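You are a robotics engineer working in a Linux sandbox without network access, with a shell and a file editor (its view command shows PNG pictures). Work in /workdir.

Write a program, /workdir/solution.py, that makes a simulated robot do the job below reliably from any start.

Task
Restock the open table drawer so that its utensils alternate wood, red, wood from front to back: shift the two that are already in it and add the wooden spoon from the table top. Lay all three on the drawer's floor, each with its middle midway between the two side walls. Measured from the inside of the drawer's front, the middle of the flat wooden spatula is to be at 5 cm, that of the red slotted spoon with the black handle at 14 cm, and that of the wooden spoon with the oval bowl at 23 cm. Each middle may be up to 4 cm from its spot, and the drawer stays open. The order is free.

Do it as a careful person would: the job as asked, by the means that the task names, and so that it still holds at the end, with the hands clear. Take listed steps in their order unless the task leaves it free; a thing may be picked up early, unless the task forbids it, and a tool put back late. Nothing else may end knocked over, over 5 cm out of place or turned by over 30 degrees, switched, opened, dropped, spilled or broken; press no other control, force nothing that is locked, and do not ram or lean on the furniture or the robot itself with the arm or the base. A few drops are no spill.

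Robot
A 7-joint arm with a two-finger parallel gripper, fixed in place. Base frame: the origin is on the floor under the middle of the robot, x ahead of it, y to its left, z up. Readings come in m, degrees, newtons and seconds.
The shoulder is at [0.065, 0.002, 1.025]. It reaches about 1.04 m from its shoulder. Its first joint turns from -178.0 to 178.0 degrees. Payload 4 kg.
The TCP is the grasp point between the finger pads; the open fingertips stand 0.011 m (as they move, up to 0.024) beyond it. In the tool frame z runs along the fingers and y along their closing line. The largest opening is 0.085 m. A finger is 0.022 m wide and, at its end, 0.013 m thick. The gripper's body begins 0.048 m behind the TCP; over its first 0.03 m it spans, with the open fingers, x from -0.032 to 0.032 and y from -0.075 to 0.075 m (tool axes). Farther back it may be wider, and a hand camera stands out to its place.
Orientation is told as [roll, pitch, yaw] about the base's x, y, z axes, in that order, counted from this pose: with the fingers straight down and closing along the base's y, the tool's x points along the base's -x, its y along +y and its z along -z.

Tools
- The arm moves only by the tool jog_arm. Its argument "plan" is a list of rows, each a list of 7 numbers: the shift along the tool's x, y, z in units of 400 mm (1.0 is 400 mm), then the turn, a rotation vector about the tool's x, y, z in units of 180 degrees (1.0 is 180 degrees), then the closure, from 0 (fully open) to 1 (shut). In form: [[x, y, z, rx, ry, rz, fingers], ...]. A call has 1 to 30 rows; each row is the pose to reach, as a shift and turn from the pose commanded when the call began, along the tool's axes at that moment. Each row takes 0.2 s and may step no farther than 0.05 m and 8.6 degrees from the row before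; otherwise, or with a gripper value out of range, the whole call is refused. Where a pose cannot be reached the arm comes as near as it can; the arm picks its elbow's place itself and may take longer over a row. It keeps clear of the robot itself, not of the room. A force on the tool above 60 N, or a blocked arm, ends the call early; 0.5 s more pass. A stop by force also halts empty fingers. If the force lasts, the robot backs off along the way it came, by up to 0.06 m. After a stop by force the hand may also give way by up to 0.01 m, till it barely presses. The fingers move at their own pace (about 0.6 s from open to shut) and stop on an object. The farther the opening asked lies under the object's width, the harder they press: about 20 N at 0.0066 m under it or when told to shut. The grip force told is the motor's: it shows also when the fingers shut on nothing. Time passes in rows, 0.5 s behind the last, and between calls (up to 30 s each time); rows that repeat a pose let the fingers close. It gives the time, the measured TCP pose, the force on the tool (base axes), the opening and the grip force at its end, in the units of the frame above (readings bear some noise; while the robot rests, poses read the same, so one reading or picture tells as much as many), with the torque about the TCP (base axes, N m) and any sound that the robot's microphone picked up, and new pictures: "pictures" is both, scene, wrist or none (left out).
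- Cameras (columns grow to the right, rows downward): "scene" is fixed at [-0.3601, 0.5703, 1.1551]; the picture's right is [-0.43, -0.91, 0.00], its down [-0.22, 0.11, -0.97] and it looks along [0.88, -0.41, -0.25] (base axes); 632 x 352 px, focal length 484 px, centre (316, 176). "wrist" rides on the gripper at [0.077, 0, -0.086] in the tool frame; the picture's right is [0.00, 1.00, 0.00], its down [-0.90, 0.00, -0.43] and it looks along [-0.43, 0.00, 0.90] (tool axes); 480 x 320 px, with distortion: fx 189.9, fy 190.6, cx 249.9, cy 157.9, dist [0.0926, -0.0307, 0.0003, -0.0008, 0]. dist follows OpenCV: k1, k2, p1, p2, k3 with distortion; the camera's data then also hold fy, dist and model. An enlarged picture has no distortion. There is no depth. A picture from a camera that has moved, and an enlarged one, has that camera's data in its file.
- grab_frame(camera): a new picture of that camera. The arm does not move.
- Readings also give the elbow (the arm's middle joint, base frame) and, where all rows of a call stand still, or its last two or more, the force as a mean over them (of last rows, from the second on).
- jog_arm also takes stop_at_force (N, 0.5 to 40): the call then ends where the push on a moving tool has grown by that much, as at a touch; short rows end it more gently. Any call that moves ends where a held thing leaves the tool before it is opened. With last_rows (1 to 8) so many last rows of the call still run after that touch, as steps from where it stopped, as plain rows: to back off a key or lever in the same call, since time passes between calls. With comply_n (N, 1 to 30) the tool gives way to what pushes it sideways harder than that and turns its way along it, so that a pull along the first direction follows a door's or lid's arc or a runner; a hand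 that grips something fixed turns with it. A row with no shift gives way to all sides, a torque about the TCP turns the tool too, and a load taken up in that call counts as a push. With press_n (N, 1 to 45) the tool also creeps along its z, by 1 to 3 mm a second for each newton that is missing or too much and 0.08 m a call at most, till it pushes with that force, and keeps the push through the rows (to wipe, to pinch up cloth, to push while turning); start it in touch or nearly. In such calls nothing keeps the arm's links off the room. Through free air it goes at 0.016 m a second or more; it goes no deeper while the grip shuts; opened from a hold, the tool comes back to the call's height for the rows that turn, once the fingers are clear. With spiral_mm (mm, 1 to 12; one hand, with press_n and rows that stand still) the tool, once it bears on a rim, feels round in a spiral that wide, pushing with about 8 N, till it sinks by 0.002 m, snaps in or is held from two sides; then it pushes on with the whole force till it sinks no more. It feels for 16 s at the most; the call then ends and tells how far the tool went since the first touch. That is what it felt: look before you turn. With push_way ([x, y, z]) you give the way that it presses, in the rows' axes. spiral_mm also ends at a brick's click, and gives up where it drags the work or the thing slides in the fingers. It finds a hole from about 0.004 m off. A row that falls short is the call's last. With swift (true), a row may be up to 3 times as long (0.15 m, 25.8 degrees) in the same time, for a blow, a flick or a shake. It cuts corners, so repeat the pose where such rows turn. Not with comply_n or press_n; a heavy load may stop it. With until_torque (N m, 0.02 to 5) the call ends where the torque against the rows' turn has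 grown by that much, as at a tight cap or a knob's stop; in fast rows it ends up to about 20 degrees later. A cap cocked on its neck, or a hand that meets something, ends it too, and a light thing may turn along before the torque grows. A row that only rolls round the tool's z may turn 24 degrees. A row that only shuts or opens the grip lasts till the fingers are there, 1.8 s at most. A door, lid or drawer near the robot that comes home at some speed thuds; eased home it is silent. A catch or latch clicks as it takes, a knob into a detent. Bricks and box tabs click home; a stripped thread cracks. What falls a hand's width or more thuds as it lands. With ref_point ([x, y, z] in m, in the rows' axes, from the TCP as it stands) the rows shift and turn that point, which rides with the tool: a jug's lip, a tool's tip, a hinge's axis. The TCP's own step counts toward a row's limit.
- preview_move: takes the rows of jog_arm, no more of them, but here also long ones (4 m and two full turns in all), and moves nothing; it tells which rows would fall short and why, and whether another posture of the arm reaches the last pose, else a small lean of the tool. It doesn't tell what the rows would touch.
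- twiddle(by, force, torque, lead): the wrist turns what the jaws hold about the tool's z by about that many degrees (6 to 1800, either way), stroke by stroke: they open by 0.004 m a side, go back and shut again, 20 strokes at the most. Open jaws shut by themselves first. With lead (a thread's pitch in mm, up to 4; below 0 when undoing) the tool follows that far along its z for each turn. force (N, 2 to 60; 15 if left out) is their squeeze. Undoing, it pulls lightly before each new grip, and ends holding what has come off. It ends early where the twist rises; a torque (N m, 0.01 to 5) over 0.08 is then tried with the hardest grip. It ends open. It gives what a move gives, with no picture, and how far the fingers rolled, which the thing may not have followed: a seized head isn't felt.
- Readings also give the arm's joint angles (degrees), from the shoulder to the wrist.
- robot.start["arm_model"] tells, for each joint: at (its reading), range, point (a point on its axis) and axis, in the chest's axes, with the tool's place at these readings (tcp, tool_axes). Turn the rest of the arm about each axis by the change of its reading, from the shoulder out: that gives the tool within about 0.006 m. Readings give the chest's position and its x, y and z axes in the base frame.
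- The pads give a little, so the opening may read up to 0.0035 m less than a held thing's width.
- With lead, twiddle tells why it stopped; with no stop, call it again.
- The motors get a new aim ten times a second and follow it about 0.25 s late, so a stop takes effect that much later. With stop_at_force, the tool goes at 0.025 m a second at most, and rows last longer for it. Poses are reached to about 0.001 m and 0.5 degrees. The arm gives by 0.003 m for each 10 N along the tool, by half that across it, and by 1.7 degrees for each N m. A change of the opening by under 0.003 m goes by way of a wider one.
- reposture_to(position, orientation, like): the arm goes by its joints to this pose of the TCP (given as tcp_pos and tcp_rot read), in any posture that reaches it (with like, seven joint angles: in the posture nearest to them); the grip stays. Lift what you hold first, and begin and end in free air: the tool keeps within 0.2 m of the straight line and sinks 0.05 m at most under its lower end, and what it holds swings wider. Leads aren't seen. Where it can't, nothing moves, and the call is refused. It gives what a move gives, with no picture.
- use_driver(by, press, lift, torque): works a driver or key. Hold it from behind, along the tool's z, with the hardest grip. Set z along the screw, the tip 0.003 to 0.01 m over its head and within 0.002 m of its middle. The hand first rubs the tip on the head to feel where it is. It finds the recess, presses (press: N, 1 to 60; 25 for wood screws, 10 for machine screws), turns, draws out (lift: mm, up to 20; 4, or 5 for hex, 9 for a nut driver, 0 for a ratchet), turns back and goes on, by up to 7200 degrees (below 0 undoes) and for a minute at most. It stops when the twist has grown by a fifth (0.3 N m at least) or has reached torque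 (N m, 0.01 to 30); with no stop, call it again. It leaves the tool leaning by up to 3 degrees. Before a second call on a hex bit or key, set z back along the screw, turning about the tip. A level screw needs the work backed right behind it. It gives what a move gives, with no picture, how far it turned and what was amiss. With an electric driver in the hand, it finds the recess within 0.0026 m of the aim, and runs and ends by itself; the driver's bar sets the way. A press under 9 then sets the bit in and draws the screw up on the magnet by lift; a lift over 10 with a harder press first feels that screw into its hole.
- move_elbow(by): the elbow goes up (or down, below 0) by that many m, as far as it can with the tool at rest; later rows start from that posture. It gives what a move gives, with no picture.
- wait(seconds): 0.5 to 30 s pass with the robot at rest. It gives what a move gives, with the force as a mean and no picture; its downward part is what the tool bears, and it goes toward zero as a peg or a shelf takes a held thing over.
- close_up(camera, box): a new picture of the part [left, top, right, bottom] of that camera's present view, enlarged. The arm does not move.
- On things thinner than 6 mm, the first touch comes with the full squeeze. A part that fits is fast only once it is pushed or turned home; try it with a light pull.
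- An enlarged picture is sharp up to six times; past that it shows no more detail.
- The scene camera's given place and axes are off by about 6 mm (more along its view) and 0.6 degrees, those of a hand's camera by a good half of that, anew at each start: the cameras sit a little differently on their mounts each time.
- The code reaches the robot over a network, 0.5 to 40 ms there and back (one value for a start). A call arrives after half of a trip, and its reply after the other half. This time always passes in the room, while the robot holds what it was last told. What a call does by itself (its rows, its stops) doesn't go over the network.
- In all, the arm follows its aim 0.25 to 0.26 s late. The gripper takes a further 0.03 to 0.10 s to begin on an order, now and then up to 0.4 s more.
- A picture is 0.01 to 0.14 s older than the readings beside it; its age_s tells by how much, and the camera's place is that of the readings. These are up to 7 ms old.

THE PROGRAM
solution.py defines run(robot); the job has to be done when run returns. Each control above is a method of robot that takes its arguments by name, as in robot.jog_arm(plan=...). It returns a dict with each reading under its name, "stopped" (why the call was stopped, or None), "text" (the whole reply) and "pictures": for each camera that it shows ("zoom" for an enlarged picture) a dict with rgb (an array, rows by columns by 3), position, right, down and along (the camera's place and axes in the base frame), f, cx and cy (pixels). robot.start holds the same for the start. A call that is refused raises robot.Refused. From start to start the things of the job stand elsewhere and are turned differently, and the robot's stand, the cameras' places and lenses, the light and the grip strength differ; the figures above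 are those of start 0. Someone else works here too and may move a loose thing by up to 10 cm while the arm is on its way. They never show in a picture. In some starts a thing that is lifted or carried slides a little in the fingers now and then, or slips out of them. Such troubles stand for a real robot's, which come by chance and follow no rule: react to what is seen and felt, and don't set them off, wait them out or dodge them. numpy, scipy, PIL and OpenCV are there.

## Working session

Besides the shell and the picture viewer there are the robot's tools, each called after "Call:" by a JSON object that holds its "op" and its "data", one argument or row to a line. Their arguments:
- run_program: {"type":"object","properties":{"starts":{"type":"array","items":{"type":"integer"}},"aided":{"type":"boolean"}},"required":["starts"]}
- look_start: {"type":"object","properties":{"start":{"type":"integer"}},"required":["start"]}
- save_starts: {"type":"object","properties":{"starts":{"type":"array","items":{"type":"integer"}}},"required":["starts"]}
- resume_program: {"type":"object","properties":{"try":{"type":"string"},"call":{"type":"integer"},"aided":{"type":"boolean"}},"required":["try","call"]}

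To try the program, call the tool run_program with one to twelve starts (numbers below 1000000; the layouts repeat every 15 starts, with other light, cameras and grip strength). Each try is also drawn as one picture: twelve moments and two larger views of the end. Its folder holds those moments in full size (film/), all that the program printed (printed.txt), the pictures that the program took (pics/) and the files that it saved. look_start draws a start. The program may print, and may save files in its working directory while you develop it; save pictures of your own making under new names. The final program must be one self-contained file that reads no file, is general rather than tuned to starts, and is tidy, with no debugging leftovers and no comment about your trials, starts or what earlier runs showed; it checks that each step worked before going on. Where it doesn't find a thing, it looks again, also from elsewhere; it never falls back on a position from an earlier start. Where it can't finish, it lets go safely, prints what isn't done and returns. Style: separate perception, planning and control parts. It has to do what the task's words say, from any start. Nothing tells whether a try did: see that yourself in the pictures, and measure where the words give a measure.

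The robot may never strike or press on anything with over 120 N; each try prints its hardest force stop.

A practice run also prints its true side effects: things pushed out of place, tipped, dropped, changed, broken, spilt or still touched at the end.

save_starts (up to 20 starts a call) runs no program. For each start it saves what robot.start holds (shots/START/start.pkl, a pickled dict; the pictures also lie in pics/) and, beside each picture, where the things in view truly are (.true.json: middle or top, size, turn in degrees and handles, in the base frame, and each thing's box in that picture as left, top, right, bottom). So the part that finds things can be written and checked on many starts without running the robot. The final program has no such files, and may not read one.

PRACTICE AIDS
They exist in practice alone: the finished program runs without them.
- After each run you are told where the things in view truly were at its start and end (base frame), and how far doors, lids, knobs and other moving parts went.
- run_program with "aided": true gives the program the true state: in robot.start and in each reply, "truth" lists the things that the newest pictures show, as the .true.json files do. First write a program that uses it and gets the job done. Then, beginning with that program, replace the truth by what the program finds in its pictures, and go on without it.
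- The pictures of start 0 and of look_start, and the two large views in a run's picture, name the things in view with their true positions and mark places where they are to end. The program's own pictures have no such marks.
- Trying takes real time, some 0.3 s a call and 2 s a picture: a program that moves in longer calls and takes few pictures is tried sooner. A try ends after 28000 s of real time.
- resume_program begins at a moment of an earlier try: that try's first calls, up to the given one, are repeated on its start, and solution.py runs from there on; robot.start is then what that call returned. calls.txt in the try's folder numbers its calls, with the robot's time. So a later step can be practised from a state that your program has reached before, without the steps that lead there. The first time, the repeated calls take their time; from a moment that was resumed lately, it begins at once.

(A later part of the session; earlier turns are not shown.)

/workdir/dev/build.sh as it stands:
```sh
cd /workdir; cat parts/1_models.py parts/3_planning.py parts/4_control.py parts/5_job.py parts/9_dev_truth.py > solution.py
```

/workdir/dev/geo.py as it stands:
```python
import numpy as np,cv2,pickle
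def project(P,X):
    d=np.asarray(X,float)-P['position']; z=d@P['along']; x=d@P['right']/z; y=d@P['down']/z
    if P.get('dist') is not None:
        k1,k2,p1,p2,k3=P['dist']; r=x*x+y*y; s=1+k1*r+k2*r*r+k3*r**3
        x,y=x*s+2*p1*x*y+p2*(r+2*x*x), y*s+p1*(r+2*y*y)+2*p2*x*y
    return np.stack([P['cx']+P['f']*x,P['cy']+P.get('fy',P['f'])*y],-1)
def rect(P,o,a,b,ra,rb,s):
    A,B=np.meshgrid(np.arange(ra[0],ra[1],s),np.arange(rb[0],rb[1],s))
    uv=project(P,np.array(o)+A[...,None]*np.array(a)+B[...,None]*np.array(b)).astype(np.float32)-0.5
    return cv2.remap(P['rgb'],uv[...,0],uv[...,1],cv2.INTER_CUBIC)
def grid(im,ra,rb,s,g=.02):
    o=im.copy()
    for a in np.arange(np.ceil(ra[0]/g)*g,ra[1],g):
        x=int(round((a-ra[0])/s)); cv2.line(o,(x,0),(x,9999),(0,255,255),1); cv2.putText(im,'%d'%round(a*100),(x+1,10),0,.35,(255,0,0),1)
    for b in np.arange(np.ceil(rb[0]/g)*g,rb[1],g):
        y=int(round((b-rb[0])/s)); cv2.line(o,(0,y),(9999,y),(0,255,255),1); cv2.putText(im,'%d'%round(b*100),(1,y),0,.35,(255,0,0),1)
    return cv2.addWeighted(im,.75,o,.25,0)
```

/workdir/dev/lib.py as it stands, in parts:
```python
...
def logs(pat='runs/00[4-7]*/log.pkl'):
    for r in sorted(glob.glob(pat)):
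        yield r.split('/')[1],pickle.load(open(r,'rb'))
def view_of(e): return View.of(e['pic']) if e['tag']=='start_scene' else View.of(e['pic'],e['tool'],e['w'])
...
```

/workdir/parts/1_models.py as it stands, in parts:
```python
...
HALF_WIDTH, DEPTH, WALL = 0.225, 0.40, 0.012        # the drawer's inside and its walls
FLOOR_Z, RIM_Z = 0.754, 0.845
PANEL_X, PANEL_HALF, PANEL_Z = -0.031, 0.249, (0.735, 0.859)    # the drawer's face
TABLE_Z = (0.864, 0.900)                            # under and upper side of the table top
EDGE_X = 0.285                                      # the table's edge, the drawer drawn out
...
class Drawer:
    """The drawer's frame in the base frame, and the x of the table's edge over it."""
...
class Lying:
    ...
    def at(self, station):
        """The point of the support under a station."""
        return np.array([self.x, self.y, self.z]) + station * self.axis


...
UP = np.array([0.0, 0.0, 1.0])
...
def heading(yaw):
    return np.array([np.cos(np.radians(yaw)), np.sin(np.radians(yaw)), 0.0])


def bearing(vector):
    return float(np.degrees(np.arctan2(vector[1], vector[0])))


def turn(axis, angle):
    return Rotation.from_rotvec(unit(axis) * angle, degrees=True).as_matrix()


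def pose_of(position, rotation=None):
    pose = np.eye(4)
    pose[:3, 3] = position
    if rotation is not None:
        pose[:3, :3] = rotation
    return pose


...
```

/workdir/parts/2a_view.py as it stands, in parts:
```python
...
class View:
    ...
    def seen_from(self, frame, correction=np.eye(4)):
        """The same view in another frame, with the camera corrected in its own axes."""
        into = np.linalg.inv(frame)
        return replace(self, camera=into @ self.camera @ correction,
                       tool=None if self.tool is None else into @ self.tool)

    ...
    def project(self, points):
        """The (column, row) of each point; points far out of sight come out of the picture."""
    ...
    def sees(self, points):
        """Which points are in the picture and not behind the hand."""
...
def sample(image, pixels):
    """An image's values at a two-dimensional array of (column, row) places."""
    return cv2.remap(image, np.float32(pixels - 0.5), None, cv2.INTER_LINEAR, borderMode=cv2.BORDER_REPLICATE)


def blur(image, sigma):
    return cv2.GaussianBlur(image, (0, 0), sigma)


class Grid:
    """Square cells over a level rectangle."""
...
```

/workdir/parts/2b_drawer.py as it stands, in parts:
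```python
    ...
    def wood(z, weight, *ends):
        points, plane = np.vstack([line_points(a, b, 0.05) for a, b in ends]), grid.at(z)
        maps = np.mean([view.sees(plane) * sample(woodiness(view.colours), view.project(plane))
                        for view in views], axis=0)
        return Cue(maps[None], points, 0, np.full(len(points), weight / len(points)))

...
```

Call:
{"op": "run_program", "data": {
  "starts": [30,31,32,33,34,35,36,38,39,40,43,44],
  "aided": true
}}

```text
start 30: the program ran to its end; ended at 42 s after 18 calls; force stops 0; side effects: none; picture: runs/009_start30/film.png
truly, at the start (base frame, m): wooden spatula middle [0.396, 0.304, 0.759], turned -45.0 degrees; spoon drawer top [0.444, 0.352, 0.754], turned -45.0 degrees; slotted spoon middle [0.536, 0.439, 0.765], turned -70.0 degrees; wooden spoon middle [0.814, 0.352, 0.919], turned -45.0 degrees; second table drawer middle [0.402, 0.31, 0.782], slid to 0.33 (shut 0.0, open 0.33)
truly, at the end (base frame, m): wooden spatula middle [0.396, 0.304, 0.759], turned -45.0 degrees; spoon drawer top [0.444, 0.352, 0.754], turned -45.0 degrees; slotted spoon middle [0.536, 0.439, 0.765], turned -70.0 degrees; wooden spoon middle [0.814, 0.352, 0.919], turned -45.0 degrees; worn chopping board middle [0.814, 0.352, 0.906], turned -48.0 degrees; non-slip mat middle [0.756, 0.457, 0.901], turned -40.0 degrees; second table drawer middle [0.402, 0.31, 0.782], slid to 0.33 (shut 0.0, open 0.33)
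truly, parts that move: second table drawer slides from 0 (shut) to 330 (open) mm: 330 at the start, 330 to 330 on the way, 330 at the end
V1 7s [-0.02 -0.    1.22] | V3 6s [ 0.12 -0.    1.25] | V2 16s [0.05 0.   1.22] | T 12s [ 0.22 -0.15  1.25]

start 31: the program ran to its end; ended at 41 s after 18 calls; force stops 0; side effects: none; picture: runs/009_start31/film.png
truly, at the start (base frame, m): wooden spatula middle [0.587, 0.241, 0.759], turned -135.0 degrees; spoon drawer top [0.635, 0.192, 0.754], turned -135.0 degrees; slotted spoon middle [0.682, 0.143, 0.765], turned -143.0 degrees; wooden spoon middle [0.634, -0.178, 0.919], turned -135.0 degrees
truly, at the end (base frame, m): wooden spatula middle [0.587, 0.241, 0.759], turned -135.0 degrees; spoon drawer top [0.635, 0.192, 0.754], turned -135.0 degrees; slotted spoon middle [0.682, 0.143, 0.765], turned -143.0 degrees; wooden spoon middle [0.634, -0.178, 0.919], turned -135.0 degrees; worn chopping board middle [0.634, -0.178, 0.906], turned -138.0 degrees; non-slip mat middle [0.74, -0.12, 0.901], turned -130.0 degrees; second table drawer middle [0.593, 0.234, 0.782], slid to 0.33 (shut 0.0, open 0.33)
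truly, parts that move: second table drawer slides from 0 (shut) to 330 (open) mm: 330 at the start, 330 to 330 on the way, 330 at the end
V1 14s [-0.02  0.    1.22] | V3 8s [0.12 0.   1.25] | V2 6s [ 0.08 -0.05  1.23] | T 12s [ 0.22 -0.15  1.25]

start 32: the program ran to its end; ended at 41 s after 18 calls; force stops 0; side effects: none; picture: runs/009_start32/film.png
truly, at the start (base frame, m): wooden spatula middle [0.445, 0.311, 0.759], turned -135.0 degrees; spoon drawer top [0.494, 0.263, 0.754], turned -135.0 degrees; slotted spoon middle [0.567, 0.194, 0.765], turned 14.0 degrees; wooden spoon middle [0.493, -0.107, 0.919], turned -135.0 degrees; second table drawer middle [0.452, 0.305, 0.782], slid to 0.33 (shut 0.0, open 0.33)
truly, at the end (base frame, m): wooden spatula middle [0.445, 0.311, 0.759], turned -135.0 degrees; spoon drawer top [0.494, 0.263, 0.754], turned -135.0 degrees; slotted spoon middle [0.567, 0.194, 0.765], turned 14.0 degrees; wooden spoon middle [0.493, -0.107, 0.919], turned -135.0 degrees; worn chopping board middle [0.493, -0.107, 0.906], turned -138.0 degrees; non-slip mat middle [0.598, -0.049, 0.901], turned -130.0 degrees; second table drawer middle [0.452, 0.305, 0.782], slid to 0.33 (shut 0.0, open 0.33)
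truly, parts that move: second table drawer slides from 0 (shut) to 330 (open) mm: 330 at the start, 330 to 330 on the way, 330 at the end
V1 14s [-0.02  0.    1.22] | V3 8s [ 0.12 -0.    1.25] | V2 6s [0.1  0.   1.25] | T 12s [ 0.22 -0.15  1.25]

start 33: the program ran to its end; ended at 40 s after 18 calls; force stops 0; side effects: none; picture: runs/009_start33/film.png
truly, at the start (base frame, m): wooden spatula middle [0.395, 0.535, 0.759], turned -90.0 degrees; spoon drawer top [0.463, 0.535, 0.754], turned -90.0 degrees; slotted spoon middle [0.55, 0.551, 0.765], turned -105.0 degrees; wooden spoon middle [0.724, 0.273, 0.919], turned -90.0 degrees
truly, at the end (base frame, m): wooden spatula middle [0.395, 0.535, 0.759], turned -90.0 degrees; spoon drawer top [0.463, 0.535, 0.754], turned -90.0 degrees; slotted spoon middle [0.55, 0.551, 0.765], turned -105.0 degrees; wooden spoon middle [0.724, 0.273, 0.919], turned -90.0 degrees; worn chopping board middle [0.724, 0.273, 0.906], turned -93.0 degrees; non-slip mat middle [0.758, 0.388, 0.901], turned -85.0 degrees; second table drawer middle [0.404, 0.535, 0.782], slid to 0.33 (shut 0.0, open 0.33)
truly, parts that move: second table drawer slides from 0 (shut) to 330 (open) mm: 330 at the start, 330 to 330 on the way, 330 at the end
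V1 13s [-0.02 -0.    1.22] | V3 8s [ 0.12 -0.    1.25] | V2 6s [ 0.04 -0.1   1.21] | T 12s [ 0.22 -0.15  1.25]

start 34: the program ran to its end; ended at 34 s after 18 calls; force stops 0; side effects: none; picture: runs/009_start34/film.png
truly, at the start (base frame, m): wooden spatula middle [0.685, -0.245, 0.759], turned 180.0 degrees; spoon drawer top [0.685, -0.313, 0.754], turned 180.0 degrees; slotted spoon middle [0.672, -0.378, 0.765], turned -166.0 degrees; wooden spoon middle [0.423, -0.574, 0.919], turned 180.0 degrees
truly, at the end (base frame, m): wooden spatula middle [0.685, -0.245, 0.759], turned 180.0 degrees; spoon drawer top [0.685, -0.313, 0.754], turned 180.0 degrees; slotted spoon middle [0.672, -0.378, 0.765], turned -166.0 degrees; wooden spoon middle [0.423, -0.574, 0.919], turned 180.0 degrees; worn chopping board middle [0.423, -0.574, 0.906], turned 177.0 degrees; non-slip mat middle [0.538, -0.608, 0.901], turned -175.0 degrees; second table drawer middle [0.685, -0.254, 0.782], slid to 0.33 (shut 0.0, open 0.33)
truly, parts that move: second table drawer slides from 0 (shut) to 330 (open) mm: 330 at the start, 330 to 330 on the way, 330 at the end
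V1 7s [-0.03 -0.06  1.2 ] | V3 8s [ 0.12 -0.    1.25] | V2 6s [ 0.06 -0.11  1.21] | T 12s [ 0.22 -0.15  1.25]

start 35: the program ran to its end; ended at 39 s after 19 calls; force stops 0; side effects: none; picture: runs/009_start35/film.png
truly, at the start (base frame, m): wooden spatula middle [0.293, 0.545, 0.759], turned -72.0 degrees; spoon drawer top [0.363, 0.535, 0.754], turned -90.0 degrees; slotted spoon middle [0.465, 0.516, 0.765], turned -76.0 degrees; wooden spoon middle [0.624, 0.273, 0.919], turned -90.0 degrees; second table drawer middle [0.304, 0.535, 0.782], slid to 0.33 (shut 0.0, open 0.33)
truly, at the end (base frame, m): wooden spatula middle [0.293, 0.545, 0.759], turned -72.0 degrees; spoon drawer top [0.363, 0.535, 0.754], turned -90.0 degrees; slotted spoon middle [0.465, 0.516, 0.765], turned -76.0 degrees; wooden spoon middle [0.624, 0.273, 0.919], turned -90.0 degrees; worn chopping board middle [0.624, 0.273, 0.906], turned -93.0 degrees; non-slip mat middle [0.658, 0.388, 0.901], turned -85.0 degrees; second table drawer middle [0.304, 0.535, 0.782], slid to 0.33 (shut 0.0, open 0.33)
truly, parts that move: second table drawer slides from 0 (shut) to 330 (open) mm: 330 at the start, 330 to 330 on the way, 330 at the end
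V1 12s [-0.02 -0.    1.22] | V3 8s [0.12 0.   1.25] | V2 6s [ 0.08 -0.05  1.23] | T 12s [ 0.22 -0.15  1.25]

start 36: the program ran to its end; ended at 41 s after 20 calls; force stops 0; side effects: none; picture: runs/009_start36/film.png
truly, at the start (base frame, m): wooden spatula middle [0.195, 0.585, 0.759], turned -90.0 degrees; spoon drawer top [0.263, 0.585, 0.754], turned -90.0 degrees; slotted spoon middle [0.359, 0.597, 0.765], turned 93.0 degrees; wooden spoon middle [0.524, 0.323, 0.919], turned -90.0 degrees; worn chopping board middle [0.524, 0.323, 0.906], turned -93.0 degrees
truly, at the end (base frame, m): wooden spatula middle [0.195, 0.585, 0.759], turned -90.0 degrees; spoon drawer top [0.263, 0.585, 0.754], turned -90.0 degrees; slotted spoon middle [0.359, 0.597, 0.765], turned 93.0 degrees; wooden spoon middle [0.524, 0.323, 0.919], turned -90.0 degrees; worn chopping board middle [0.524, 0.323, 0.906], turned -93.0 degrees; non-slip mat middle [0.558, 0.438, 0.901], turned -85.0 degrees; second table drawer middle [0.204, 0.585, 0.782], slid to 0.33 (shut 0.0, open 0.33)
truly, parts that move: second table drawer slides from 0 (shut) to 330 (open) mm: 330 at the start, 330 to 330 on the way, 330 at the end
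V1 13s [-0.02 -0.06  1.2 ] | V3 9s [0.12 0.   1.25] | V2 6s [ 0.09 -0.06  1.23] | T 12s [ 0.22 -0.15  1.25]

start 38: the program ran to its end; ended at 40 s after 18 calls; force stops 0; side effects: none; picture: runs/009_start38/film.png
truly, at the start (base frame, m): wooden spatula middle [0.587, 0.311, 0.759], turned -135.0 degrees; spoon drawer top [0.635, 0.263, 0.754], turned -135.0 degrees; slotted spoon middle [0.713, 0.207, 0.765], turned -145.0 degrees; wooden spoon middle [0.634, -0.107, 0.919], turned -135.0 degrees
truly, at the end (base frame, m): wooden spatula middle [0.587, 0.311, 0.759], turned -135.0 degrees; spoon drawer top [0.635, 0.263, 0.754], turned -135.0 degrees; slotted spoon middle [0.713, 0.207, 0.765], turned -145.0 degrees; wooden spoon middle [0.634, -0.107, 0.919], turned -135.0 degrees; worn chopping board middle [0.634, -0.107, 0.906], turned -138.0 degrees; non-slip mat middle [0.74, -0.049, 0.901], turned -130.0 degrees; second table drawer middle [0.593, 0.305, 0.782], slid to 0.33 (shut 0.0, open 0.33)
truly, parts that move: second table drawer slides from 0 (shut) to 330 (open) mm: 330 at the start, 330 to 330 on the way, 330 at the end
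V1 14s [-0.02 -0.06  1.2 ] | V3 8s [0.12 0.   1.25] | V2 6s [ 0.09 -0.05  1.23] | T 12s [ 0.22 -0.15  1.25]

start 39: the program ran to its end; ended at 40 s after 18 calls; force stops 0; side effects: none; picture: runs/009_start39/film.png
truly, at the start (base frame, m): wooden spatula middle [0.395, 0.435, 0.759], turned -90.0 degrees; spoon drawer top [0.463, 0.435, 0.754], turned -90.0 degrees; slotted spoon middle [0.57, 0.458, 0.765], turned 113.0 degrees; wooden spoon middle [0.724, 0.173, 0.919], turned -90.0 degrees
truly, at the end (base frame, m): wooden spatula middle [0.395, 0.435, 0.759], turned -90.0 degrees; spoon drawer top [0.463, 0.435, 0.754], turned -90.0 degrees; slotted spoon middle [0.57, 0.458, 0.765], turned 113.0 degrees; wooden spoon middle [0.724, 0.173, 0.919], turned -90.0 degrees; worn chopping board middle [0.724, 0.173, 0.906], turned -93.0 degrees; non-slip mat middle [0.758, 0.288, 0.901], turned -85.0 degrees; second table drawer middle [0.404, 0.435, 0.782], slid to 0.33 (shut 0.0, open 0.33)
truly, parts that move: second table drawer slides from 0 (shut) to 330 (open) mm: 330 at the start, 330 to 330 on the way, 330 at the end
V1 14s [-0.02 -0.    1.22] | V3 9s [ 0.12 -0.    1.25] | V2 6s [ 0.07 -0.05  1.23] | T 12s [ 0.22 -0.15  1.25]

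start 40: the program ran to its end; ended at 39 s after 18 calls; force stops 0; side effects: none; picture: runs/009_start40/film.png
truly, at the start (base frame, m): wooden spatula middle [0.495, 0.235, 0.759], turned -90.0 degrees; spoon drawer top [0.563, 0.235, 0.754], turned -90.0 degrees; slotted spoon middle [0.646, 0.258, 0.765], turned 63.0 degrees; wooden spoon middle [0.824, -0.027, 0.919], turned -90.0 degrees
truly, at the end (base frame, m): wooden spatula middle [0.495, 0.235, 0.759], turned -90.0 degrees; spoon drawer top [0.563, 0.235, 0.754], turned -90.0 degrees; slotted spoon middle [0.646, 0.258, 0.765], turned 63.0 degrees; wooden spoon middle [0.824, -0.027, 0.919], turned -90.0 degrees; worn chopping board middle [0.824, -0.027, 0.906], turned -93.0 degrees; non-slip mat middle [0.858, 0.088, 0.901], turned -85.0 degrees; second table drawer middle [0.504, 0.235, 0.782], slid to 0.33 (shut 0.0, open 0.33)
truly, parts that move: second table drawer slides from 0 (shut) to 330 (open) mm: 330 at the start, 330 to 330 on the way, 330 at the end
V1 13s [-0.02 -0.    1.22] | V3 9s [0.12 0.   1.25] | V2 6s [ 0.05 -0.03  1.22] | T 11s [ 0.22 -0.15  1.25]

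start 43: the program ran to its end; ended at 37 s after 18 calls; force stops 0; side effects: none; picture: runs/009_start43/film.png
truly, at the start (base frame, m): wooden spatula middle [0.445, 0.385, 0.759], turned -90.0 degrees; spoon drawer top [0.513, 0.385, 0.754], turned -90.0 degrees; slotted spoon middle [0.615, 0.399, 0.765], turned -71.0 degrees; wooden spoon middle [0.774, 0.123, 0.919], turned -90.0 degrees
truly, at the end (base frame, m): wooden spatula middle [0.445, 0.385, 0.759], turned -90.0 degrees; spoon drawer top [0.513, 0.385, 0.754], turned -90.0 degrees; slotted spoon middle [0.615, 0.399, 0.765], turned -71.0 degrees; wooden spoon middle [0.774, 0.123, 0.919], turned -90.0 degrees; worn chopping board middle [0.774, 0.123, 0.906], turned -93.0 degrees; non-slip mat middle [0.808, 0.238, 0.901], turned -85.0 degrees; second table drawer middle [0.454, 0.385, 0.782], slid to 0.33 (shut 0.0, open 0.33)
truly, parts that move: second table drawer slides from 0 (shut) to 330 (open) mm: 330 at the start, 330 to 330 on the way, 330 at the end
V1 11s [-0.02  0.    1.22] | V3 9s [ 0.12 -0.    1.25] | V2 6s [ 0.06 -0.04  1.23] | T 12s [ 0.22 -0.15  1.25]

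start 44: the program ran to its end; ended at 24 s after 21 calls; force stops 0; side effects: none; picture: runs/009_start44/film.png
truly, at the start (base frame, m): wooden spatula middle [0.145, 0.585, 0.759], turned -90.0 degrees; spoon drawer top [0.213, 0.585, 0.754], turned -90.0 degrees; slotted spoon middle [0.276, 0.623, 0.765], turned 111.0 degrees; wooden spoon middle [0.474, 0.323, 0.919], turned -90.0 degrees
truly, at the end (base frame, m): wooden spatula middle [0.145, 0.585, 0.759], turned -90.0 degrees; spoon drawer top [0.213, 0.585, 0.754], turned -90.0 degrees; slotted spoon middle [0.276, 0.623, 0.765], turned 111.0 degrees; wooden spoon middle [0.474, 0.323, 0.919], turned -90.0 degrees; worn chopping board middle [0.474, 0.323, 0.906], turned -93.0 degrees; non-slip mat middle [0.508, 0.438, 0.901], turned -85.0 degrees; second table drawer middle [0.154, 0.585, 0.782], slid to 0.33 (shut 0.0, open 0.33)
truly, parts that move: second table drawer slides from 0 (shut) to 330 (open) mm: 330 at the start, 330 to 330 on the way, 330 at the end
V1 none | V3 5s [ 0.12 -0.    1.25] | V2 7s [ 0.09 -0.06  1.23] | T 12s [ 0.22 -0.15  1.25]
```

```bash
cd /workdir && cat runs/009_start44/dbg.txt; cat > dev/m3.py <<'E'
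from geo import *
import glob,sys,collections
rows=[]
for r in sorted(glob.glob('runs/009*/log.pkl')):
    L=pickle.load(open(r,'rb'))
    g=lambda t,i=0:([e for e in L if e['tag']==t] or [L[1]])[i]['pic']['rgb']
    rows.append(np.hstack([cv2.resize(x,(360,240),interpolation=cv2.INTER_AREA) for x in (g('V1'),g('V1z'),g('V2'),g('V3'),g('Tz'))]))
cv2.imwrite('dev/v.png',np.vstack(rows[:6])[...,::-1]);cv2.imwrite('dev/v2.png',np.vstack(rows[6:])[...,::-1])
E
python3 dev/m3.py
```

```text
refused it found no way there; nothing moved
refused it found no way there; nothing moved
refused it found no way there; nothing moved
refused it found no way there; nothing moved
refused it found no way there; nothing moved
refused it found no way there; nothing moved
refused it found no way there; nothing moved
refused it found no way there; nothing moved
NO VIEW
swing [81. 19. -0. 68. -3. 75. 10.] [79.9, 18.8, -0.9, 68.2, -2.5, 75.4, 9.6] 4.2 None
swing [ 74.  31.  -0.  49.  -7.  96. 106.] [73.2, 31.0, -0.8, 48.7, -7.0, 95.5, 106.0] 10.7 None
swing [  95.   18.   -0.   85.   44.   84. -102.] [95.8, 18.0, 1.3, 84.6, 43.9, 84.1, -101.6] 22.8 None
```

View /workdir/dev/v.png

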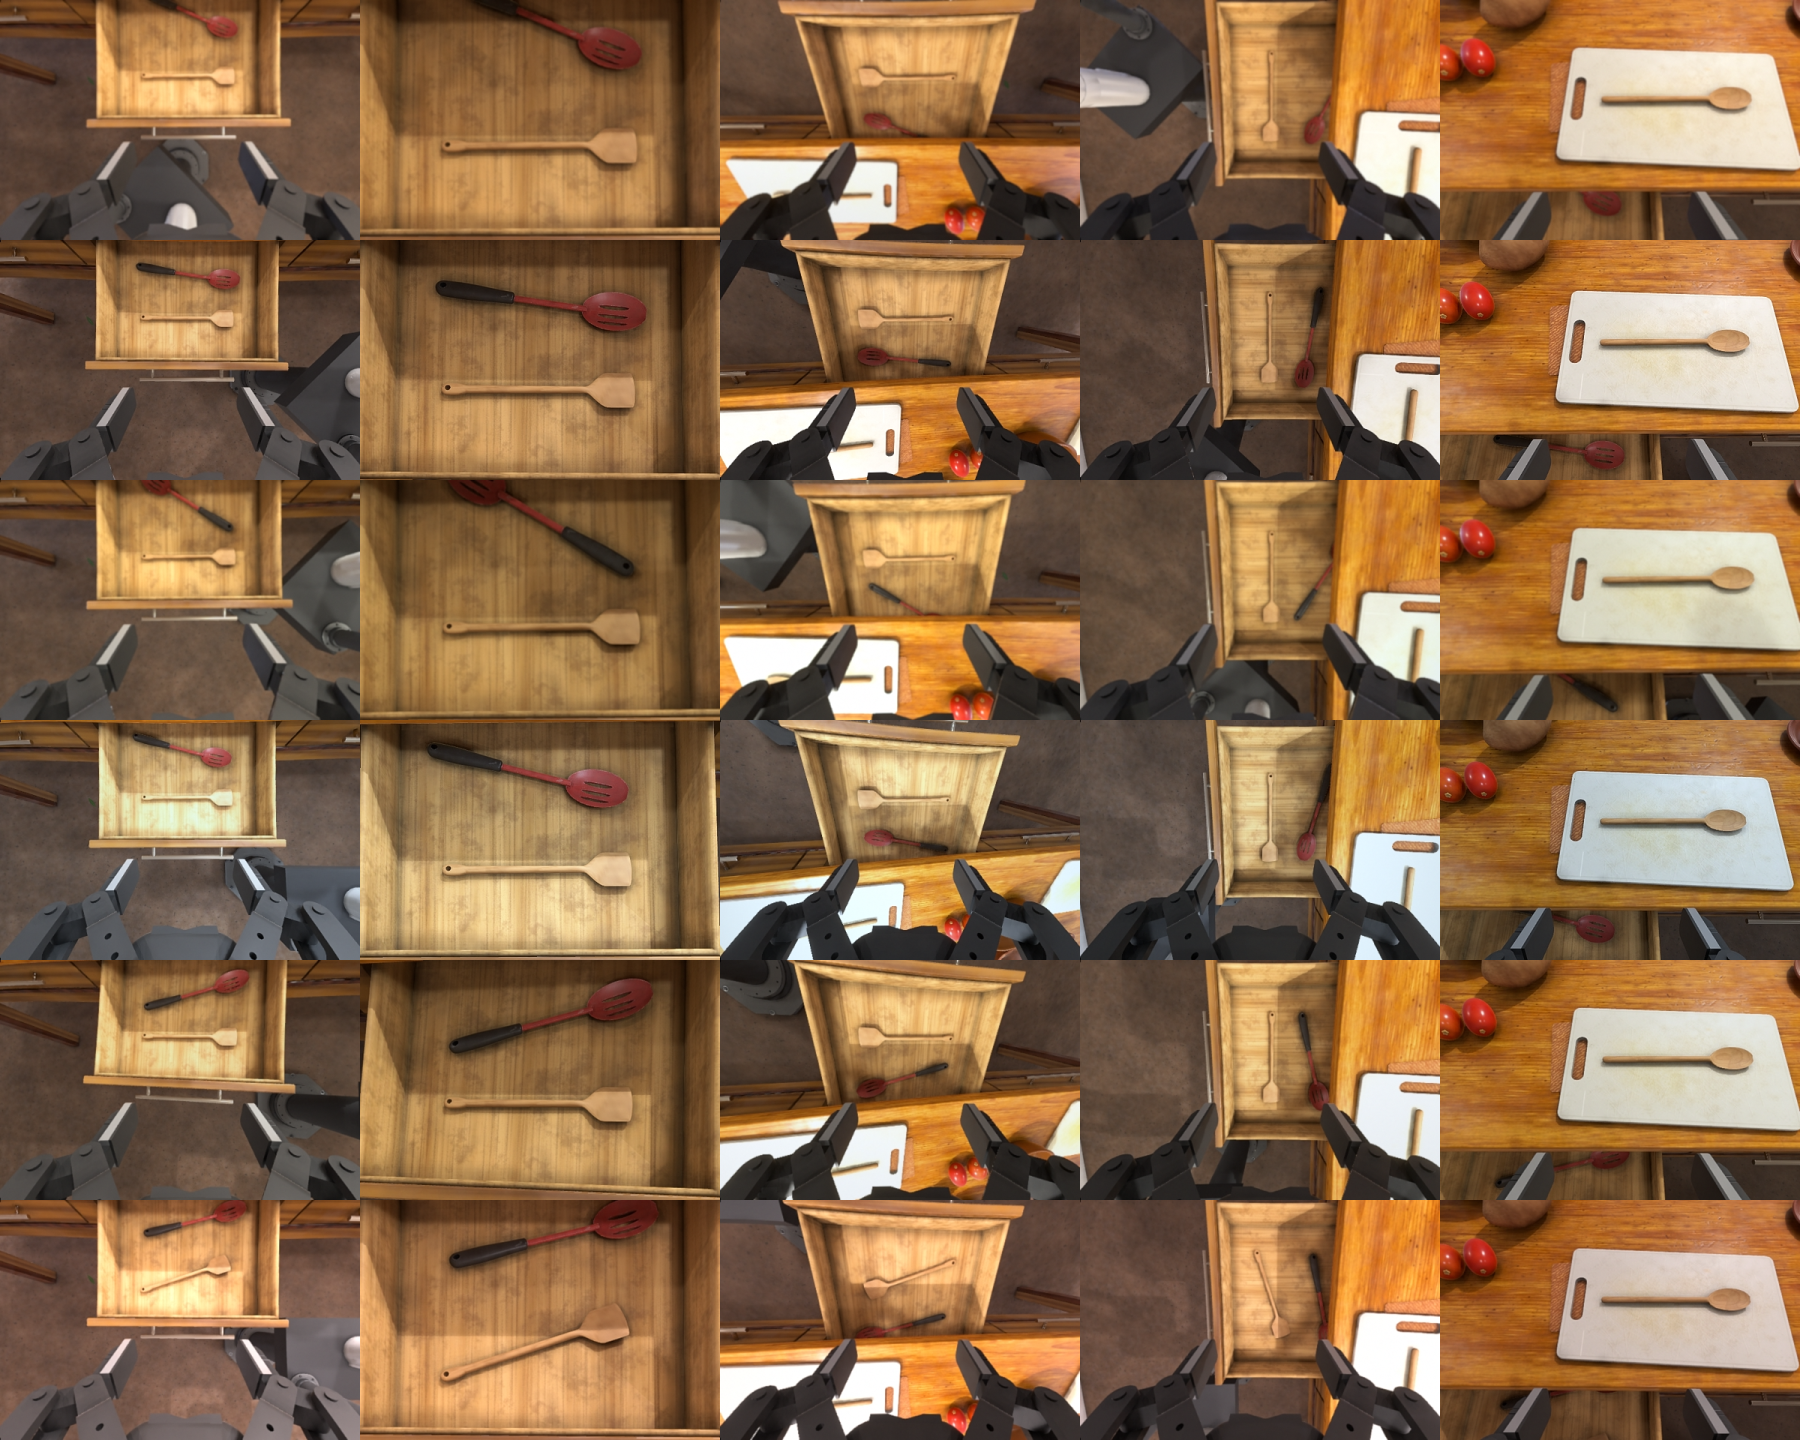

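```bash
cd /workdir && cat >> parts/2b_drawer.py <<'E'


def silhouettes(edge):
    """Short pieces of the outlines of the drawer and the table, as seen from over the drawer.

    Returns their middles and their level normals, which point away from the wood.
    """
    side = HALF_WIDTH + WALL - SIL[0]
    lines = [((0.03, s * side, RIM_Z), (EDGE_X - 0.03, s * side, RIM_Z), (0, s, 0)) for s in (-1, 1)]
    lines += [((x, -0.22, z), (x, 0.22, z), (-1, 0, 0)) for x, z in ((PANEL_X + SIL[1], PANEL_Z[1]), (edge + SIL[2], TABLE_Z[0]))]
    return (np.vstack([np.linspace(a, b, 10) for a, b, _ in lines]),
            np.repeat([normal for *_, normal in lines], 10, axis=0).astype(float))
SIL=[0,0,0]

def outline_steps(view, middles, normals, offsets):
    """How steeply the wood ends at each offset from each piece of an outline; 0 where unseen."""
    red, _, blue = np.moveaxis(np.log(blur(view.colours, 0.7) + 12), -1, 0)
    along = np.cross(UP, normals)[:, None, None] * np.linspace(-0.012, 0.012, 9)[:, None, None]
    points = middles[:, None, None] + along + normals[:, None, None] * offsets[:, None]
    warmth = sample(red - blue / 2, view.project(points).reshape(-1, len(offsets), 2))
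    steps = -np.gradient(warmth.reshape(points.shape[:3]).mean(axis=1), offsets, axis=1)
    return np.maximum(steps, 0) * view.sees(points).all(axis=1)


def align_drawer(view, drawer, reach):
    """The drawer's pose within `reach` of a guess at which its outlines fit a view best."""
    middles, normals = silhouettes(drawer.edge)
    offsets = np.arange(-2 * reach, 2 * reach, 0.001)
    steps = outline_steps(view.seen_from(drawer.pose), middles, normals, offsets)
    steps = np.tanh(cv2.dilate(steps, np.ones((1, 9))) / 60) + np.tanh(steps / 60) / 4
    shifts, spins = np.arange(-reach, reach, 0.003), np.arange(-2 * reach, 2 * reach, 0.01)
    moves = np.stack(np.meshgrid(shifts, shifts, spins), -1).reshape(-1, 3)
    effects = np.column_stack([normals[:, :2], np.cross(middles, normals)[:, 2]])
    score = sum(np.interp(moves @ effect, offsets, step) for effect, step in zip(effects, steps))
    x, y, spin = moves[np.argmax(score)]
    return replace(drawer, pose=drawer.pose @ pose_of((x, y, 0), turn(UP, np.degrees(spin))))


def fit_drawer(views, drawer):
    """Fits the drawer's pose, and the error of the camera's mounting, to the hand's views.

    Returns the drawer, the camera's correction and the share of the worst outline that fits.
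    """
    def unpack(p):
        pose = drawer.pose @ pose_of((p[0], p[1], 0), turn(UP, np.degrees(p[2])))
        return Drawer(pose, drawer.edge + p[3]), pose_of(p[4:7], Rotation.from_rotvec(p[7:]).as_matrix())

    def find(view, p, window):
        """The ray, in the camera's axes, to where each piece shows, and whether it does."""
        guess, correction = unpack(p)
        view = view.seen_from(guess.pose, correction)
        middles, normals = silhouettes(guess.edge)
        offsets = np.arange(-window, window, 0.0005)
        steps = outline_steps(view, middles, normals, offsets)
        points = middles + normals * offsets[steps.argmax(axis=1), None]
        return (points - view.eye) @ view.camera[:3, :3], steps.max(axis=1) > 20, view.sees(middles)

    def misses(p, found):
        guess, correction = unpack(p)
        middles, normals = silhouettes(guess.edge)
        rows = []
        for view, (rays, clear, _) in zip(views, found):
            view = view.seen_from(guess.pose, correction)
            planes = np.cross(middles - view.eye, np.cross(UP, normals))
            planes /= np.linalg.norm(planes, axis=1, keepdims=True)
            rows.append(np.where(clear, (planes * (rays @ view.camera[:3, :3].T)).sum(axis=1), 0.01))
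        return np.array(rows)

    spread = np.array([1, 1, 1, 0.004] + [0.003] * 3 + [0.006] * 3)
    p = np.zeros(10)
    for window in (0.016, 0.008, 0.004):
        found = [find(view, p, window) for view in views]
        p = least_squares(lambda q: np.append(np.tanh(misses(q, found) / 0.003) * 2, q / spread), p).x
    fitting = (np.abs(misses(p, found)) < 0.002).reshape(len(views), 4, -1).sum(axis=(0, 2))
    seen = np.reshape([seen for *_, seen in found], (len(views), 4, -1)).sum(axis=(0, 2))
    fit_drawer.m=misses(p,found)
    return *unpack(p), (fitting / np.maximum(seen, 4)).min()
E
cat > dev/f1.py <<'E'
import lib
from lib import *
rng=np.random.default_rng(0)
if len(sys.argv)>1: lib.SIL[:]=eval(sys.argv[1])
R=[]
for r,L in logs('runs/009*/log.pkl'):
    g={e['tag']:view_of(e) for e in L}; D=L[0]['drawer']
    d0=Drawer(D@pose_of((*rng.uniform(-.04,.04,2),0),turn(UP,rng.uniform(-4,4))),EDGE_X)
    t=time.time()
    d=align_drawer(g['V2'],d0,.06)
    e=np.linalg.inv(D)@d.pose; s='%s al %s %.1f'%(r,(e[:2,3]*1e3).round(),bearing(e[:3,0]))
    for tags in (['V2'],['V2','V3'],['V2','V3','V1']):
        f,c,q=fit_drawer([g[k] for k in tags if k in g],d); e=np.linalg.inv(D)@f.pose
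        s+=' || %s %.1f e%.0f q%.2f'%((e[:2,3]*1e3).round(1),bearing(e[:3,0]),(f.edge+e[0,3]-EDGE_X)*1e3,q)
        if len(tags)>1: s+=' c%s %s'%((c[:3,3]*1e3).round(),Rotation.from_matrix(c[:3,:3]).as_rotvec(degrees=True).round(1))
        if len(tags)==2: R.append([*e[:2,3]*1e3,bearing(e[:3,0]),(f.edge+e[0,3]-EDGE_X)*1e3,*c[:3,3]*1e3])
    print(s,'%.1fs'%(time.time()-t))
print(np.mean(R,0).round(1),np.std(R,0).round(1))
E
python3 dev/f1.py
```

```text
009_start30 al [3. 3.] -0.2 || [0.4 0.6] 0.3 e-0 q0.83 || [-0.3  0.2] 0.4 e1 q0.77 c[-0.  0. -1.] [-0.2 -0.1 -0.1] || [-0.2  0.7] 0.2 e1 q0.62 c[ 0.  1. -1.] [-0.  -0.1 -0.1] 1.5s
009_start31 al [8. 1.] 0.4 || [ 4.3 -0.3] 0.1 e6 q0.83 || [ 0.1 -0.5] 0.1 e2 q0.79 c[ 0. -2. -3.] [ 0.1  0.  -0. ] || [-0.2 -0.1] 0.1 e2 q0.96 c[ 1. -1. -3.] [ 0.2 -0.  -0. ] 1.2s
009_start32 al [-0.  0.] 0.3 || [-1.8  3.4] 0.8 e-3 q0.71 || [-1.6 -1.8] 0.5 e0 q0.77 c[-3. -0.  3.] [0. 0. 0.] || [-1.6 -1.3] 0.4 e0 q0.77 c[-2.  1.  3.] [ 0.2 -0.   0. ] 1.3s
009_start33 al [4. 9.] -0.5 || [6.1 5.1] 0.0 e8 q0.90 || [-0.5 -1.5] 0.1 e1 q0.69 c[ -1.   2. -14.] [0.2 0.2 0.1] || [-0.4 -1.3] 0.1 e3 q0.86 c[  1.   3. -14.] [ 0.2  0.1 -0.1] 1.1s
009_start34 al [0. 1.] 0.7 || [0.7 3. ] 0.1 e2 q1.00 || [-0.1 -0.7] -0.1 e2 q0.92 c[-2. -0. -1.] [-0.2 -0.2 -0.1] || [ 0.2 -0.3] -0.2 e3 q0.77 c[-1.  1. -1.] [-0.  -0.3 -0. ] 1.0s
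009_start35 al [1. 2.] -0.2 || [-1.   2.3] -0.3 e0 q0.80 || [0.2 1.4] -0.4 e2 q0.75 c[ 0.  2. -5.] [-0.2 -0.  -0. ] || [0.2 1.6] -0.4 e2 q0.75 c[ 0.  3. -5.] [-0.2 -0.  -0. ] 0.9s
009_start36 al [6. 1.] 0.8 || [4.3 7.1] 0.4 e4 q1.00 || [-0.7 -1. ] 0.5 e-1 q0.92 c[ -3.   1. -11.] [ 0.3 -0.2 -0. ] || [-0.7  0.2] 0.3 e1 q0.79 c[ -2.   2. -11.] [ 0.3 -0.3 -0.1] 1.2s
009_start38 al [ 3. -1.] 0.6 || [4.4 1.4] 0.3 e5 q0.80 || [ 0.8 -0.3] 0.2 e1 q0.62 c[-0.  0. -7.] [ 0.   0.1 -0. ] || [ 0.8 -0.1] 0.1 e2 q0.71 c[ 1.  1. -7.] [ 0.  0. -0.] 1.1s
009_start39 al [24.  1.] 0.5 || [24.1  0.4] -0.1 e19 q0.83 || [27.8 -2.8] -0.2 e23 q0.38 c[-2.  1.  3.] [-0.2 -0.2 -0. ] || [26.3 -0.4] -0.2 e19 q0.63 c[-2.  1.  3.] [ 0.1 -0.   0. ] 1.4s
009_start40 al [  6. -10.] 0.1 || [ 3.6 -8. ] 0.2 e5 q0.60 || [-0.5 -2.2] 0.4 e1 q0.83 c[ 3.  0. -7.] [0.1 0.5 0.1] || [-0.4 -1.4] 0.2 e1 q0.97 c[ 4.  1. -7.] [0.2 0.4 0.1] 1.3s
009_start43 al [4. 1.] 0.5 || [ 2.  -0.3] -0.1 e3 q0.50 || [-1.1 -1.1] 0.0 e0 q0.69 c[-0. -2. -1.] [ 0.1 -0.1 -0.1] || [-1.4 -0.3] -0.3 e0 q0.85 c[-0. -2. -1.] [ 0.2 -0.2  0.1] 1.0s
009_start44 al [-0. -3.] 0.8 || [ 0.8 -1.6] 0.2 e1 q0.67 || [-0.8 -0.8] 0.1 e0 q0.69 c[ 1.  1. -7.] [-0.2  0.1 -0. ] || [-0.8 -0.8] 0.1 e0 q0.69 c[ 1.  1. -7.] [-0.2  0.1 -0. ] 0.9s
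[ 1.9 -0.9  0.1  2.8 -0.7  0.4 -4. ] [7.8 1.1 0.3 6.2 1.6 1.4 4.9]
```

```bash
cd /workdir && python3 - <<'E'
s=open('parts/2b_drawer.py').read()
s=s.replace("    return np.maximum(steps, 0) * view.sees(points).all(axis=1)","    return steps * view.sees(points).all(axis=1)")
s=s.replace("    steps = np.tanh(cv2.dilate(steps, np.ones((1, 9))) / 60) + np.tanh(steps / 60) / 4\n",
"    steps = sum(np.tanh(cv2.GaussianBlur(steps, (61, 1), sigma) * sigma / 200) for sigma in (3, 9))\n")
open('parts/2b_drawer.py','w').write(s)
E
python3 dev/f1.py "[.002,0,.001]"; cat > dev/f2.py <<'E'
import lib
from lib import *
rng=np.random.default_rng(1)
lib.SIL[:]=[.002,0,.001]
for r,L in logs('runs/009*/log.pkl'):
    g={e['tag']:view_of(e) for e in L}; D=L[0]['drawer']; s=r
    for tag in('V2','V3','V1'):
      if tag not in g: continue
      s+=' |'
      for k in range(3):
        d0=Drawer(D@pose_of((*rng.uniform(-.05,.05,2),0),turn(UP,rng.uniform(-5,5))),EDGE_X)
        d=align_drawer(g[tag],d0,.06); e=np.linalg.inv(D)@d.pose; s+=' %s'%((e[:2,3]*1e3).round())
    s+=' wrong q:'
    for k in range(4):
        d0=Drawer(D@pose_of((*(heading(rng.uniform(0,360))*.17)[:2],0),turn(UP,rng.choice([0,0,90,180]))),EDGE_X)
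        s+=' %.2f'%fit_drawer([g['V2']],align_drawer(g['V2'],d0,.06))[2]
    print(s)
E
python3 dev/f2.py
```

```text
009_start30 al [0. 0.] 0.3 || [1.  0.7] 0.3 e-3 q0.83 || [1.3 0.3] 0.4 e-1 q0.69 c[ 0. -0.  2.] [-0.2 -0.  -0.1] || [1.  0.7] 0.3 e-1 q0.69 c[ 0. -0.  2.] [-0.1 -0.1 -0. ] 1.1s
009_start31 al [5. 1.] 0.4 || [ 5.1 -1.4] 0.1 e4 q0.83 || [ 1.6 -0.4] 0.2 e-0 q0.86 c[ 0. -2.  1.] [ 0.1  0.1 -0. ] || [1.  0.2] -0.0 e-0 q0.97 c[ 0. -2.  0.] [ 0.1 -0.   0.1] 1.0s
009_start32 al [-0.  0.] 0.3 || [-0.3  1.5] 0.5 e-4 q1.00 || [-0.1 -1.8] 0.6 e-2 q0.92 c[-3. -1.  6.] [-0.  0.  0.] || [-0.5 -1. ] 0.4 e-2 q0.77 c[-3. -1.  6.] [0.1 0.  0.1] 1.2s
009_start33 al [3. 3.] 0.0 || [6.4 2.9] 0.0 e5 q0.90 || [ 0.8 -1.3] 0.1 e-1 q0.77 c[ -1.   1. -10.] [0.1 0.2 0. ] || [ 0.8 -1.2] 0.1 e-0 q0.90 c[  0.   2. -11.] [ 0.1  0.1 -0. ] 1.0s
009_start34 al [0. 1.] 0.1 || [1.4 0.9] 0.1 e-1 q0.88 || [ 1.6 -0.6] -0.1 e-0 q0.92 c[-2. -1.  2.] [-0.2 -0.2 -0.1] || [ 1.3 -0.1] -0.2 e0 q0.86 c[-1. -1.  2.] [-0.1 -0.3  0. ] 1.3s
009_start35 al [-2.  2.] -0.8 || [-0.6  1.4] -0.5 e-3 q0.67 || [1.7 2. ] -0.4 e-1 q0.69 c[ 0.  2. -1.] [-0.2 -0.  -0. ] || [1.2 1.8] -0.4 e-1 q0.69 c[ 0.  2. -2.] [-0.2 -0.   0. ] 1.2s
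009_start36 al [6. 4.] 0.2 || [4.8 5.1] 0.4 e2 q0.83 || [ 0.7 -0.4] 0.4 e-2 q0.85 c[-3.  0. -8.] [ 0.2 -0.2 -0.1] || [ 0.6 -0.1] 0.4 e-2 q0.89 c[-2.  1. -8.] [ 0.3 -0.3 -0.1] 1.4s
009_start38 al [ 3. -1.] 0.0 || [5.4 0.2] 0.2 e3 q0.80 || [ 2.4 -0.3] 0.2 e-1 q0.57 c[ 0. -0. -4.] [-0.   0.1 -0. ] || [1.8 0.1] 0.1 e-1 q0.76 c[ 1. -1. -4.] [-0. -0.  0.] 1.1s
009_start39 al [-0. -1.] 0.5 || [-0.7 -0.3] 0.0 e-4 q0.90 || [ 1.8 -0.8] -0.0 e0 q0.85 c[-1. -0.  6.] [-0.1 -0.1 -0. ] || [ 1.3 -0.8] -0.1 e-0 q0.77 c[-2. -0.  6.] [-0.1 -0.1  0.1] 1.2s
009_start40 al [  3. -10.] 0.1 || [ 4.3 -7.8] 0.2 e2 q0.67 || [ 0.9 -1.9] 0.4 e-1 q0.85 c[ 3. -0. -4.] [0.1 0.5 0.1] || [ 0.8 -1.2] 0.2 e-1 q0.97 c[ 4.  1. -4.] [0.2 0.4 0.2] 1.0s
009_start43 al [4. 1.] -0.1 || [ 2.7 -1.7] -0.2 e1 q0.67 || [ 0.4 -1.1] -0.0 e-2 q0.92 c[-1. -3.  2.] [ 0.1 -0.1 -0.1] || [-0.4 -0.2] -0.3 e-3 q0.85 c[-1. -3.  1.] [ 0.1 -0.2  0.1] 0.9s
009_start44 al [-0. -0.] -0.4 || [ 1.6 -2.6] 0.2 e-1 q0.67 || [ 1.  -0.7] 0.1 e-2 q0.77 c[ 1.  1. -4.] [-0.2  0.2  0. ] || [ 1.  -0.7] 0.1 e-2 q0.77 c[ 1.  1. -4.] [-0.2  0.2  0. ] 1.1s
[ 1.2 -0.6  0.1 -1.1 -0.4 -0.4 -1. ] [0.7 1.  0.3 0.8 1.6 1.3 4.8]
009_start30 | [-5.  0.] [ 0. -0.] [-0. -0.] | [1. 2.] [0. 1.] [2. 2.] | [-1.  2.] [2. 1.] [ 1. -2.] wrong q: 0.00 0.00 0.00 0.00
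009_start31 | [ 5. -2.] [ 5. -1.] [5. 2.] | [-1. -4.] [ 1. -2.] [ 2. -3.] | [-6. -3.] [-7.  2.] [-3.  2.] wrong q: 0.00 0.00 0.00 0.00
009_start32 | [-1.  0.] [-2.  1.] [-3.  1.] | [2. 3.] [ 1. -1.] [ 0. -1.] | [-5. -7.] [-0. -5.] [-1. -5.] wrong q: 0.00 0.00 0.00 0.00
009_start33 | [4. 4.] [ 5. -7.] [5. 0.] | [ 2. -6.] [ 2. -7.] [ 2. -7.] | [-2.  4.] [-2.  4.] [-1.  4.] wrong q: 0.00 0.00 0.00 0.00
009_start34 | [0. 1.] [ 3. -1.] [1. 4.] | [7. 1.] [3. 1.] [6. 1.] | [ 2. -2.] [ 0. -6.] [ 2. -6.] wrong q: 0.00 0.00 0.00 0.00
009_start35 | [-2.  3.] [2. 2.] [-2.  2.] | [0. 2.] [1. 2.] [1. 4.] | [6. 4.] [ 4. -3.] [5. 0.] wrong q: 0.00 0.00 0.00 0.00
009_start36 | [4. 6.] [4. 5.] [3. 8.] | [ 4. -9.] [ 6. -7.] [ 7. -9.] | [-3.  0.] [ -4. -11.] [ -2. -13.] wrong q: 0.00 0.00 0.00 0.00
009_start38 | [3. 1.] [ 4. -2.] [1. 2.] | [ 2. -5.] [ 2. -3.] [-2. -0.] | [-1. -0.] [1. 0.] [ 4. -1.] wrong q: 0.00 0.00 0.00 0.00
009_start39 | [3. 3.] [-2.  3.] [-0. -0.] | [5. 3.] [3. 6.] [ 4. -0.] | [-0. -5.] [ 3. -6.] [ 1. -4.] wrong q: 0.00 0.00 0.00 0.00
009_start40 | [ 6. -9.] [  5. -10.] [ 3. -8.] | [-7. -7.] [-5. -5.] [-6. -7.] | [-0.  5.] [1. 4.] [-4.  3.] wrong q: 0.00 0.00 0.00 0.00
009_start43 | [5. 0.] [2. 1.] [ 2. -2.] | [ 3. -6.] [ 3. -5.] [ 2. -5.] | [-6. -3.] [-7. -3.] [-6. -5.] wrong q: 0.00 0.00 0.00 0.00
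009_start44 | [-0. -4.] [-1. -3.] [-2. -0.] | [-3.  1.] [-4.  2.] [-3.  1.] wrong q: 0.00 0.00 0.00 0.00
```

```bash
cd /workdir && python3 - <<'E'
s=open('parts/2b_drawer.py').read()
s=s.replace("side = HALF_WIDTH + WALL - SIL[0]","side = HALF_WIDTH + WALL - BEVEL").replace("SIL=[0,0,0]\n","\n")
s=s.replace("    lines += [((x, -0.22, z), (x, 0.22, z), (-1, 0, 0)) for x, z in ((PANEL_X + SIL[1], PANEL_Z[1]), (edge + SIL[2], TABLE_Z[0]))]",
"    lines += [((x, -0.22, z), (x, 0.22, z), (-1, 0, 0))\n              for x, z in ((PANEL_X + BEVEL, PANEL_Z[1]), (edge, TABLE_Z[0]))]").replace("    fit_drawer.m=misses(p,found)\n","")
open('parts/2b_drawer.py','w').write(s)
m=open('parts/1_models.py').read()
m=m.replace("TABLE_Z = (0.864","BEVEL = 0.0015                                      # what rounded corners take off an outline\nTABLE_Z = (0.864")
open('parts/1_models.py','w').write(m)
E
cat > dev/u0.py <<'E'
from lib import *
rows=[]
for r,L in logs('runs/00[4-9]*/log.pkl'):
    es=[e for e in L if e['tag'] in('frontz','V1z')]
    if not es: continue
    e=es[-1]; v=view_of(e).seen_from(e['drawer'])
    g=Grid((0,-.225),(.3,.225),.0015); P=g.at(.762)
    im=sample(blur(v.colours,.8),v.project(P)); l=np.log(im+6)
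    R,G,B=np.moveaxis(l,-1,0)
    def n(a):
        a=a-cv2.medianBlur(np.uint8(np.clip((a-np.median(a))*400+128,0,255)),41)/400.; a-=np.median(a)
        s=np.percentile(np.abs(a),60); return np.repeat(np.clip(128+a/s*18,0,255)[...,None],3,2)
    hue=np.clip((im[...,0]-im[...,1])/(im[...,0]-im[...,2]+1),0,1)
    rows.append(np.uint8(np.hstack([im,n(R-G),n(R-G-.5*(G-B)),n(hue)])))
print(len(rows))
cv2.imwrite('dev/v.png',np.vstack([np.hstack(rows[i:i+1]+rows[i+1:i+2]) for i in range(0,16,2)])[...,::-1])
E
python3 dev/u0.py; python3 -c "
import cv2; a=cv2.imread('dev/v.png'); cv2.imwrite('dev/v.png',cv2.resize(a,None,fx=.8,fy=.8,interpolation=cv2.INTER_AREA))"
```

```text
27
```

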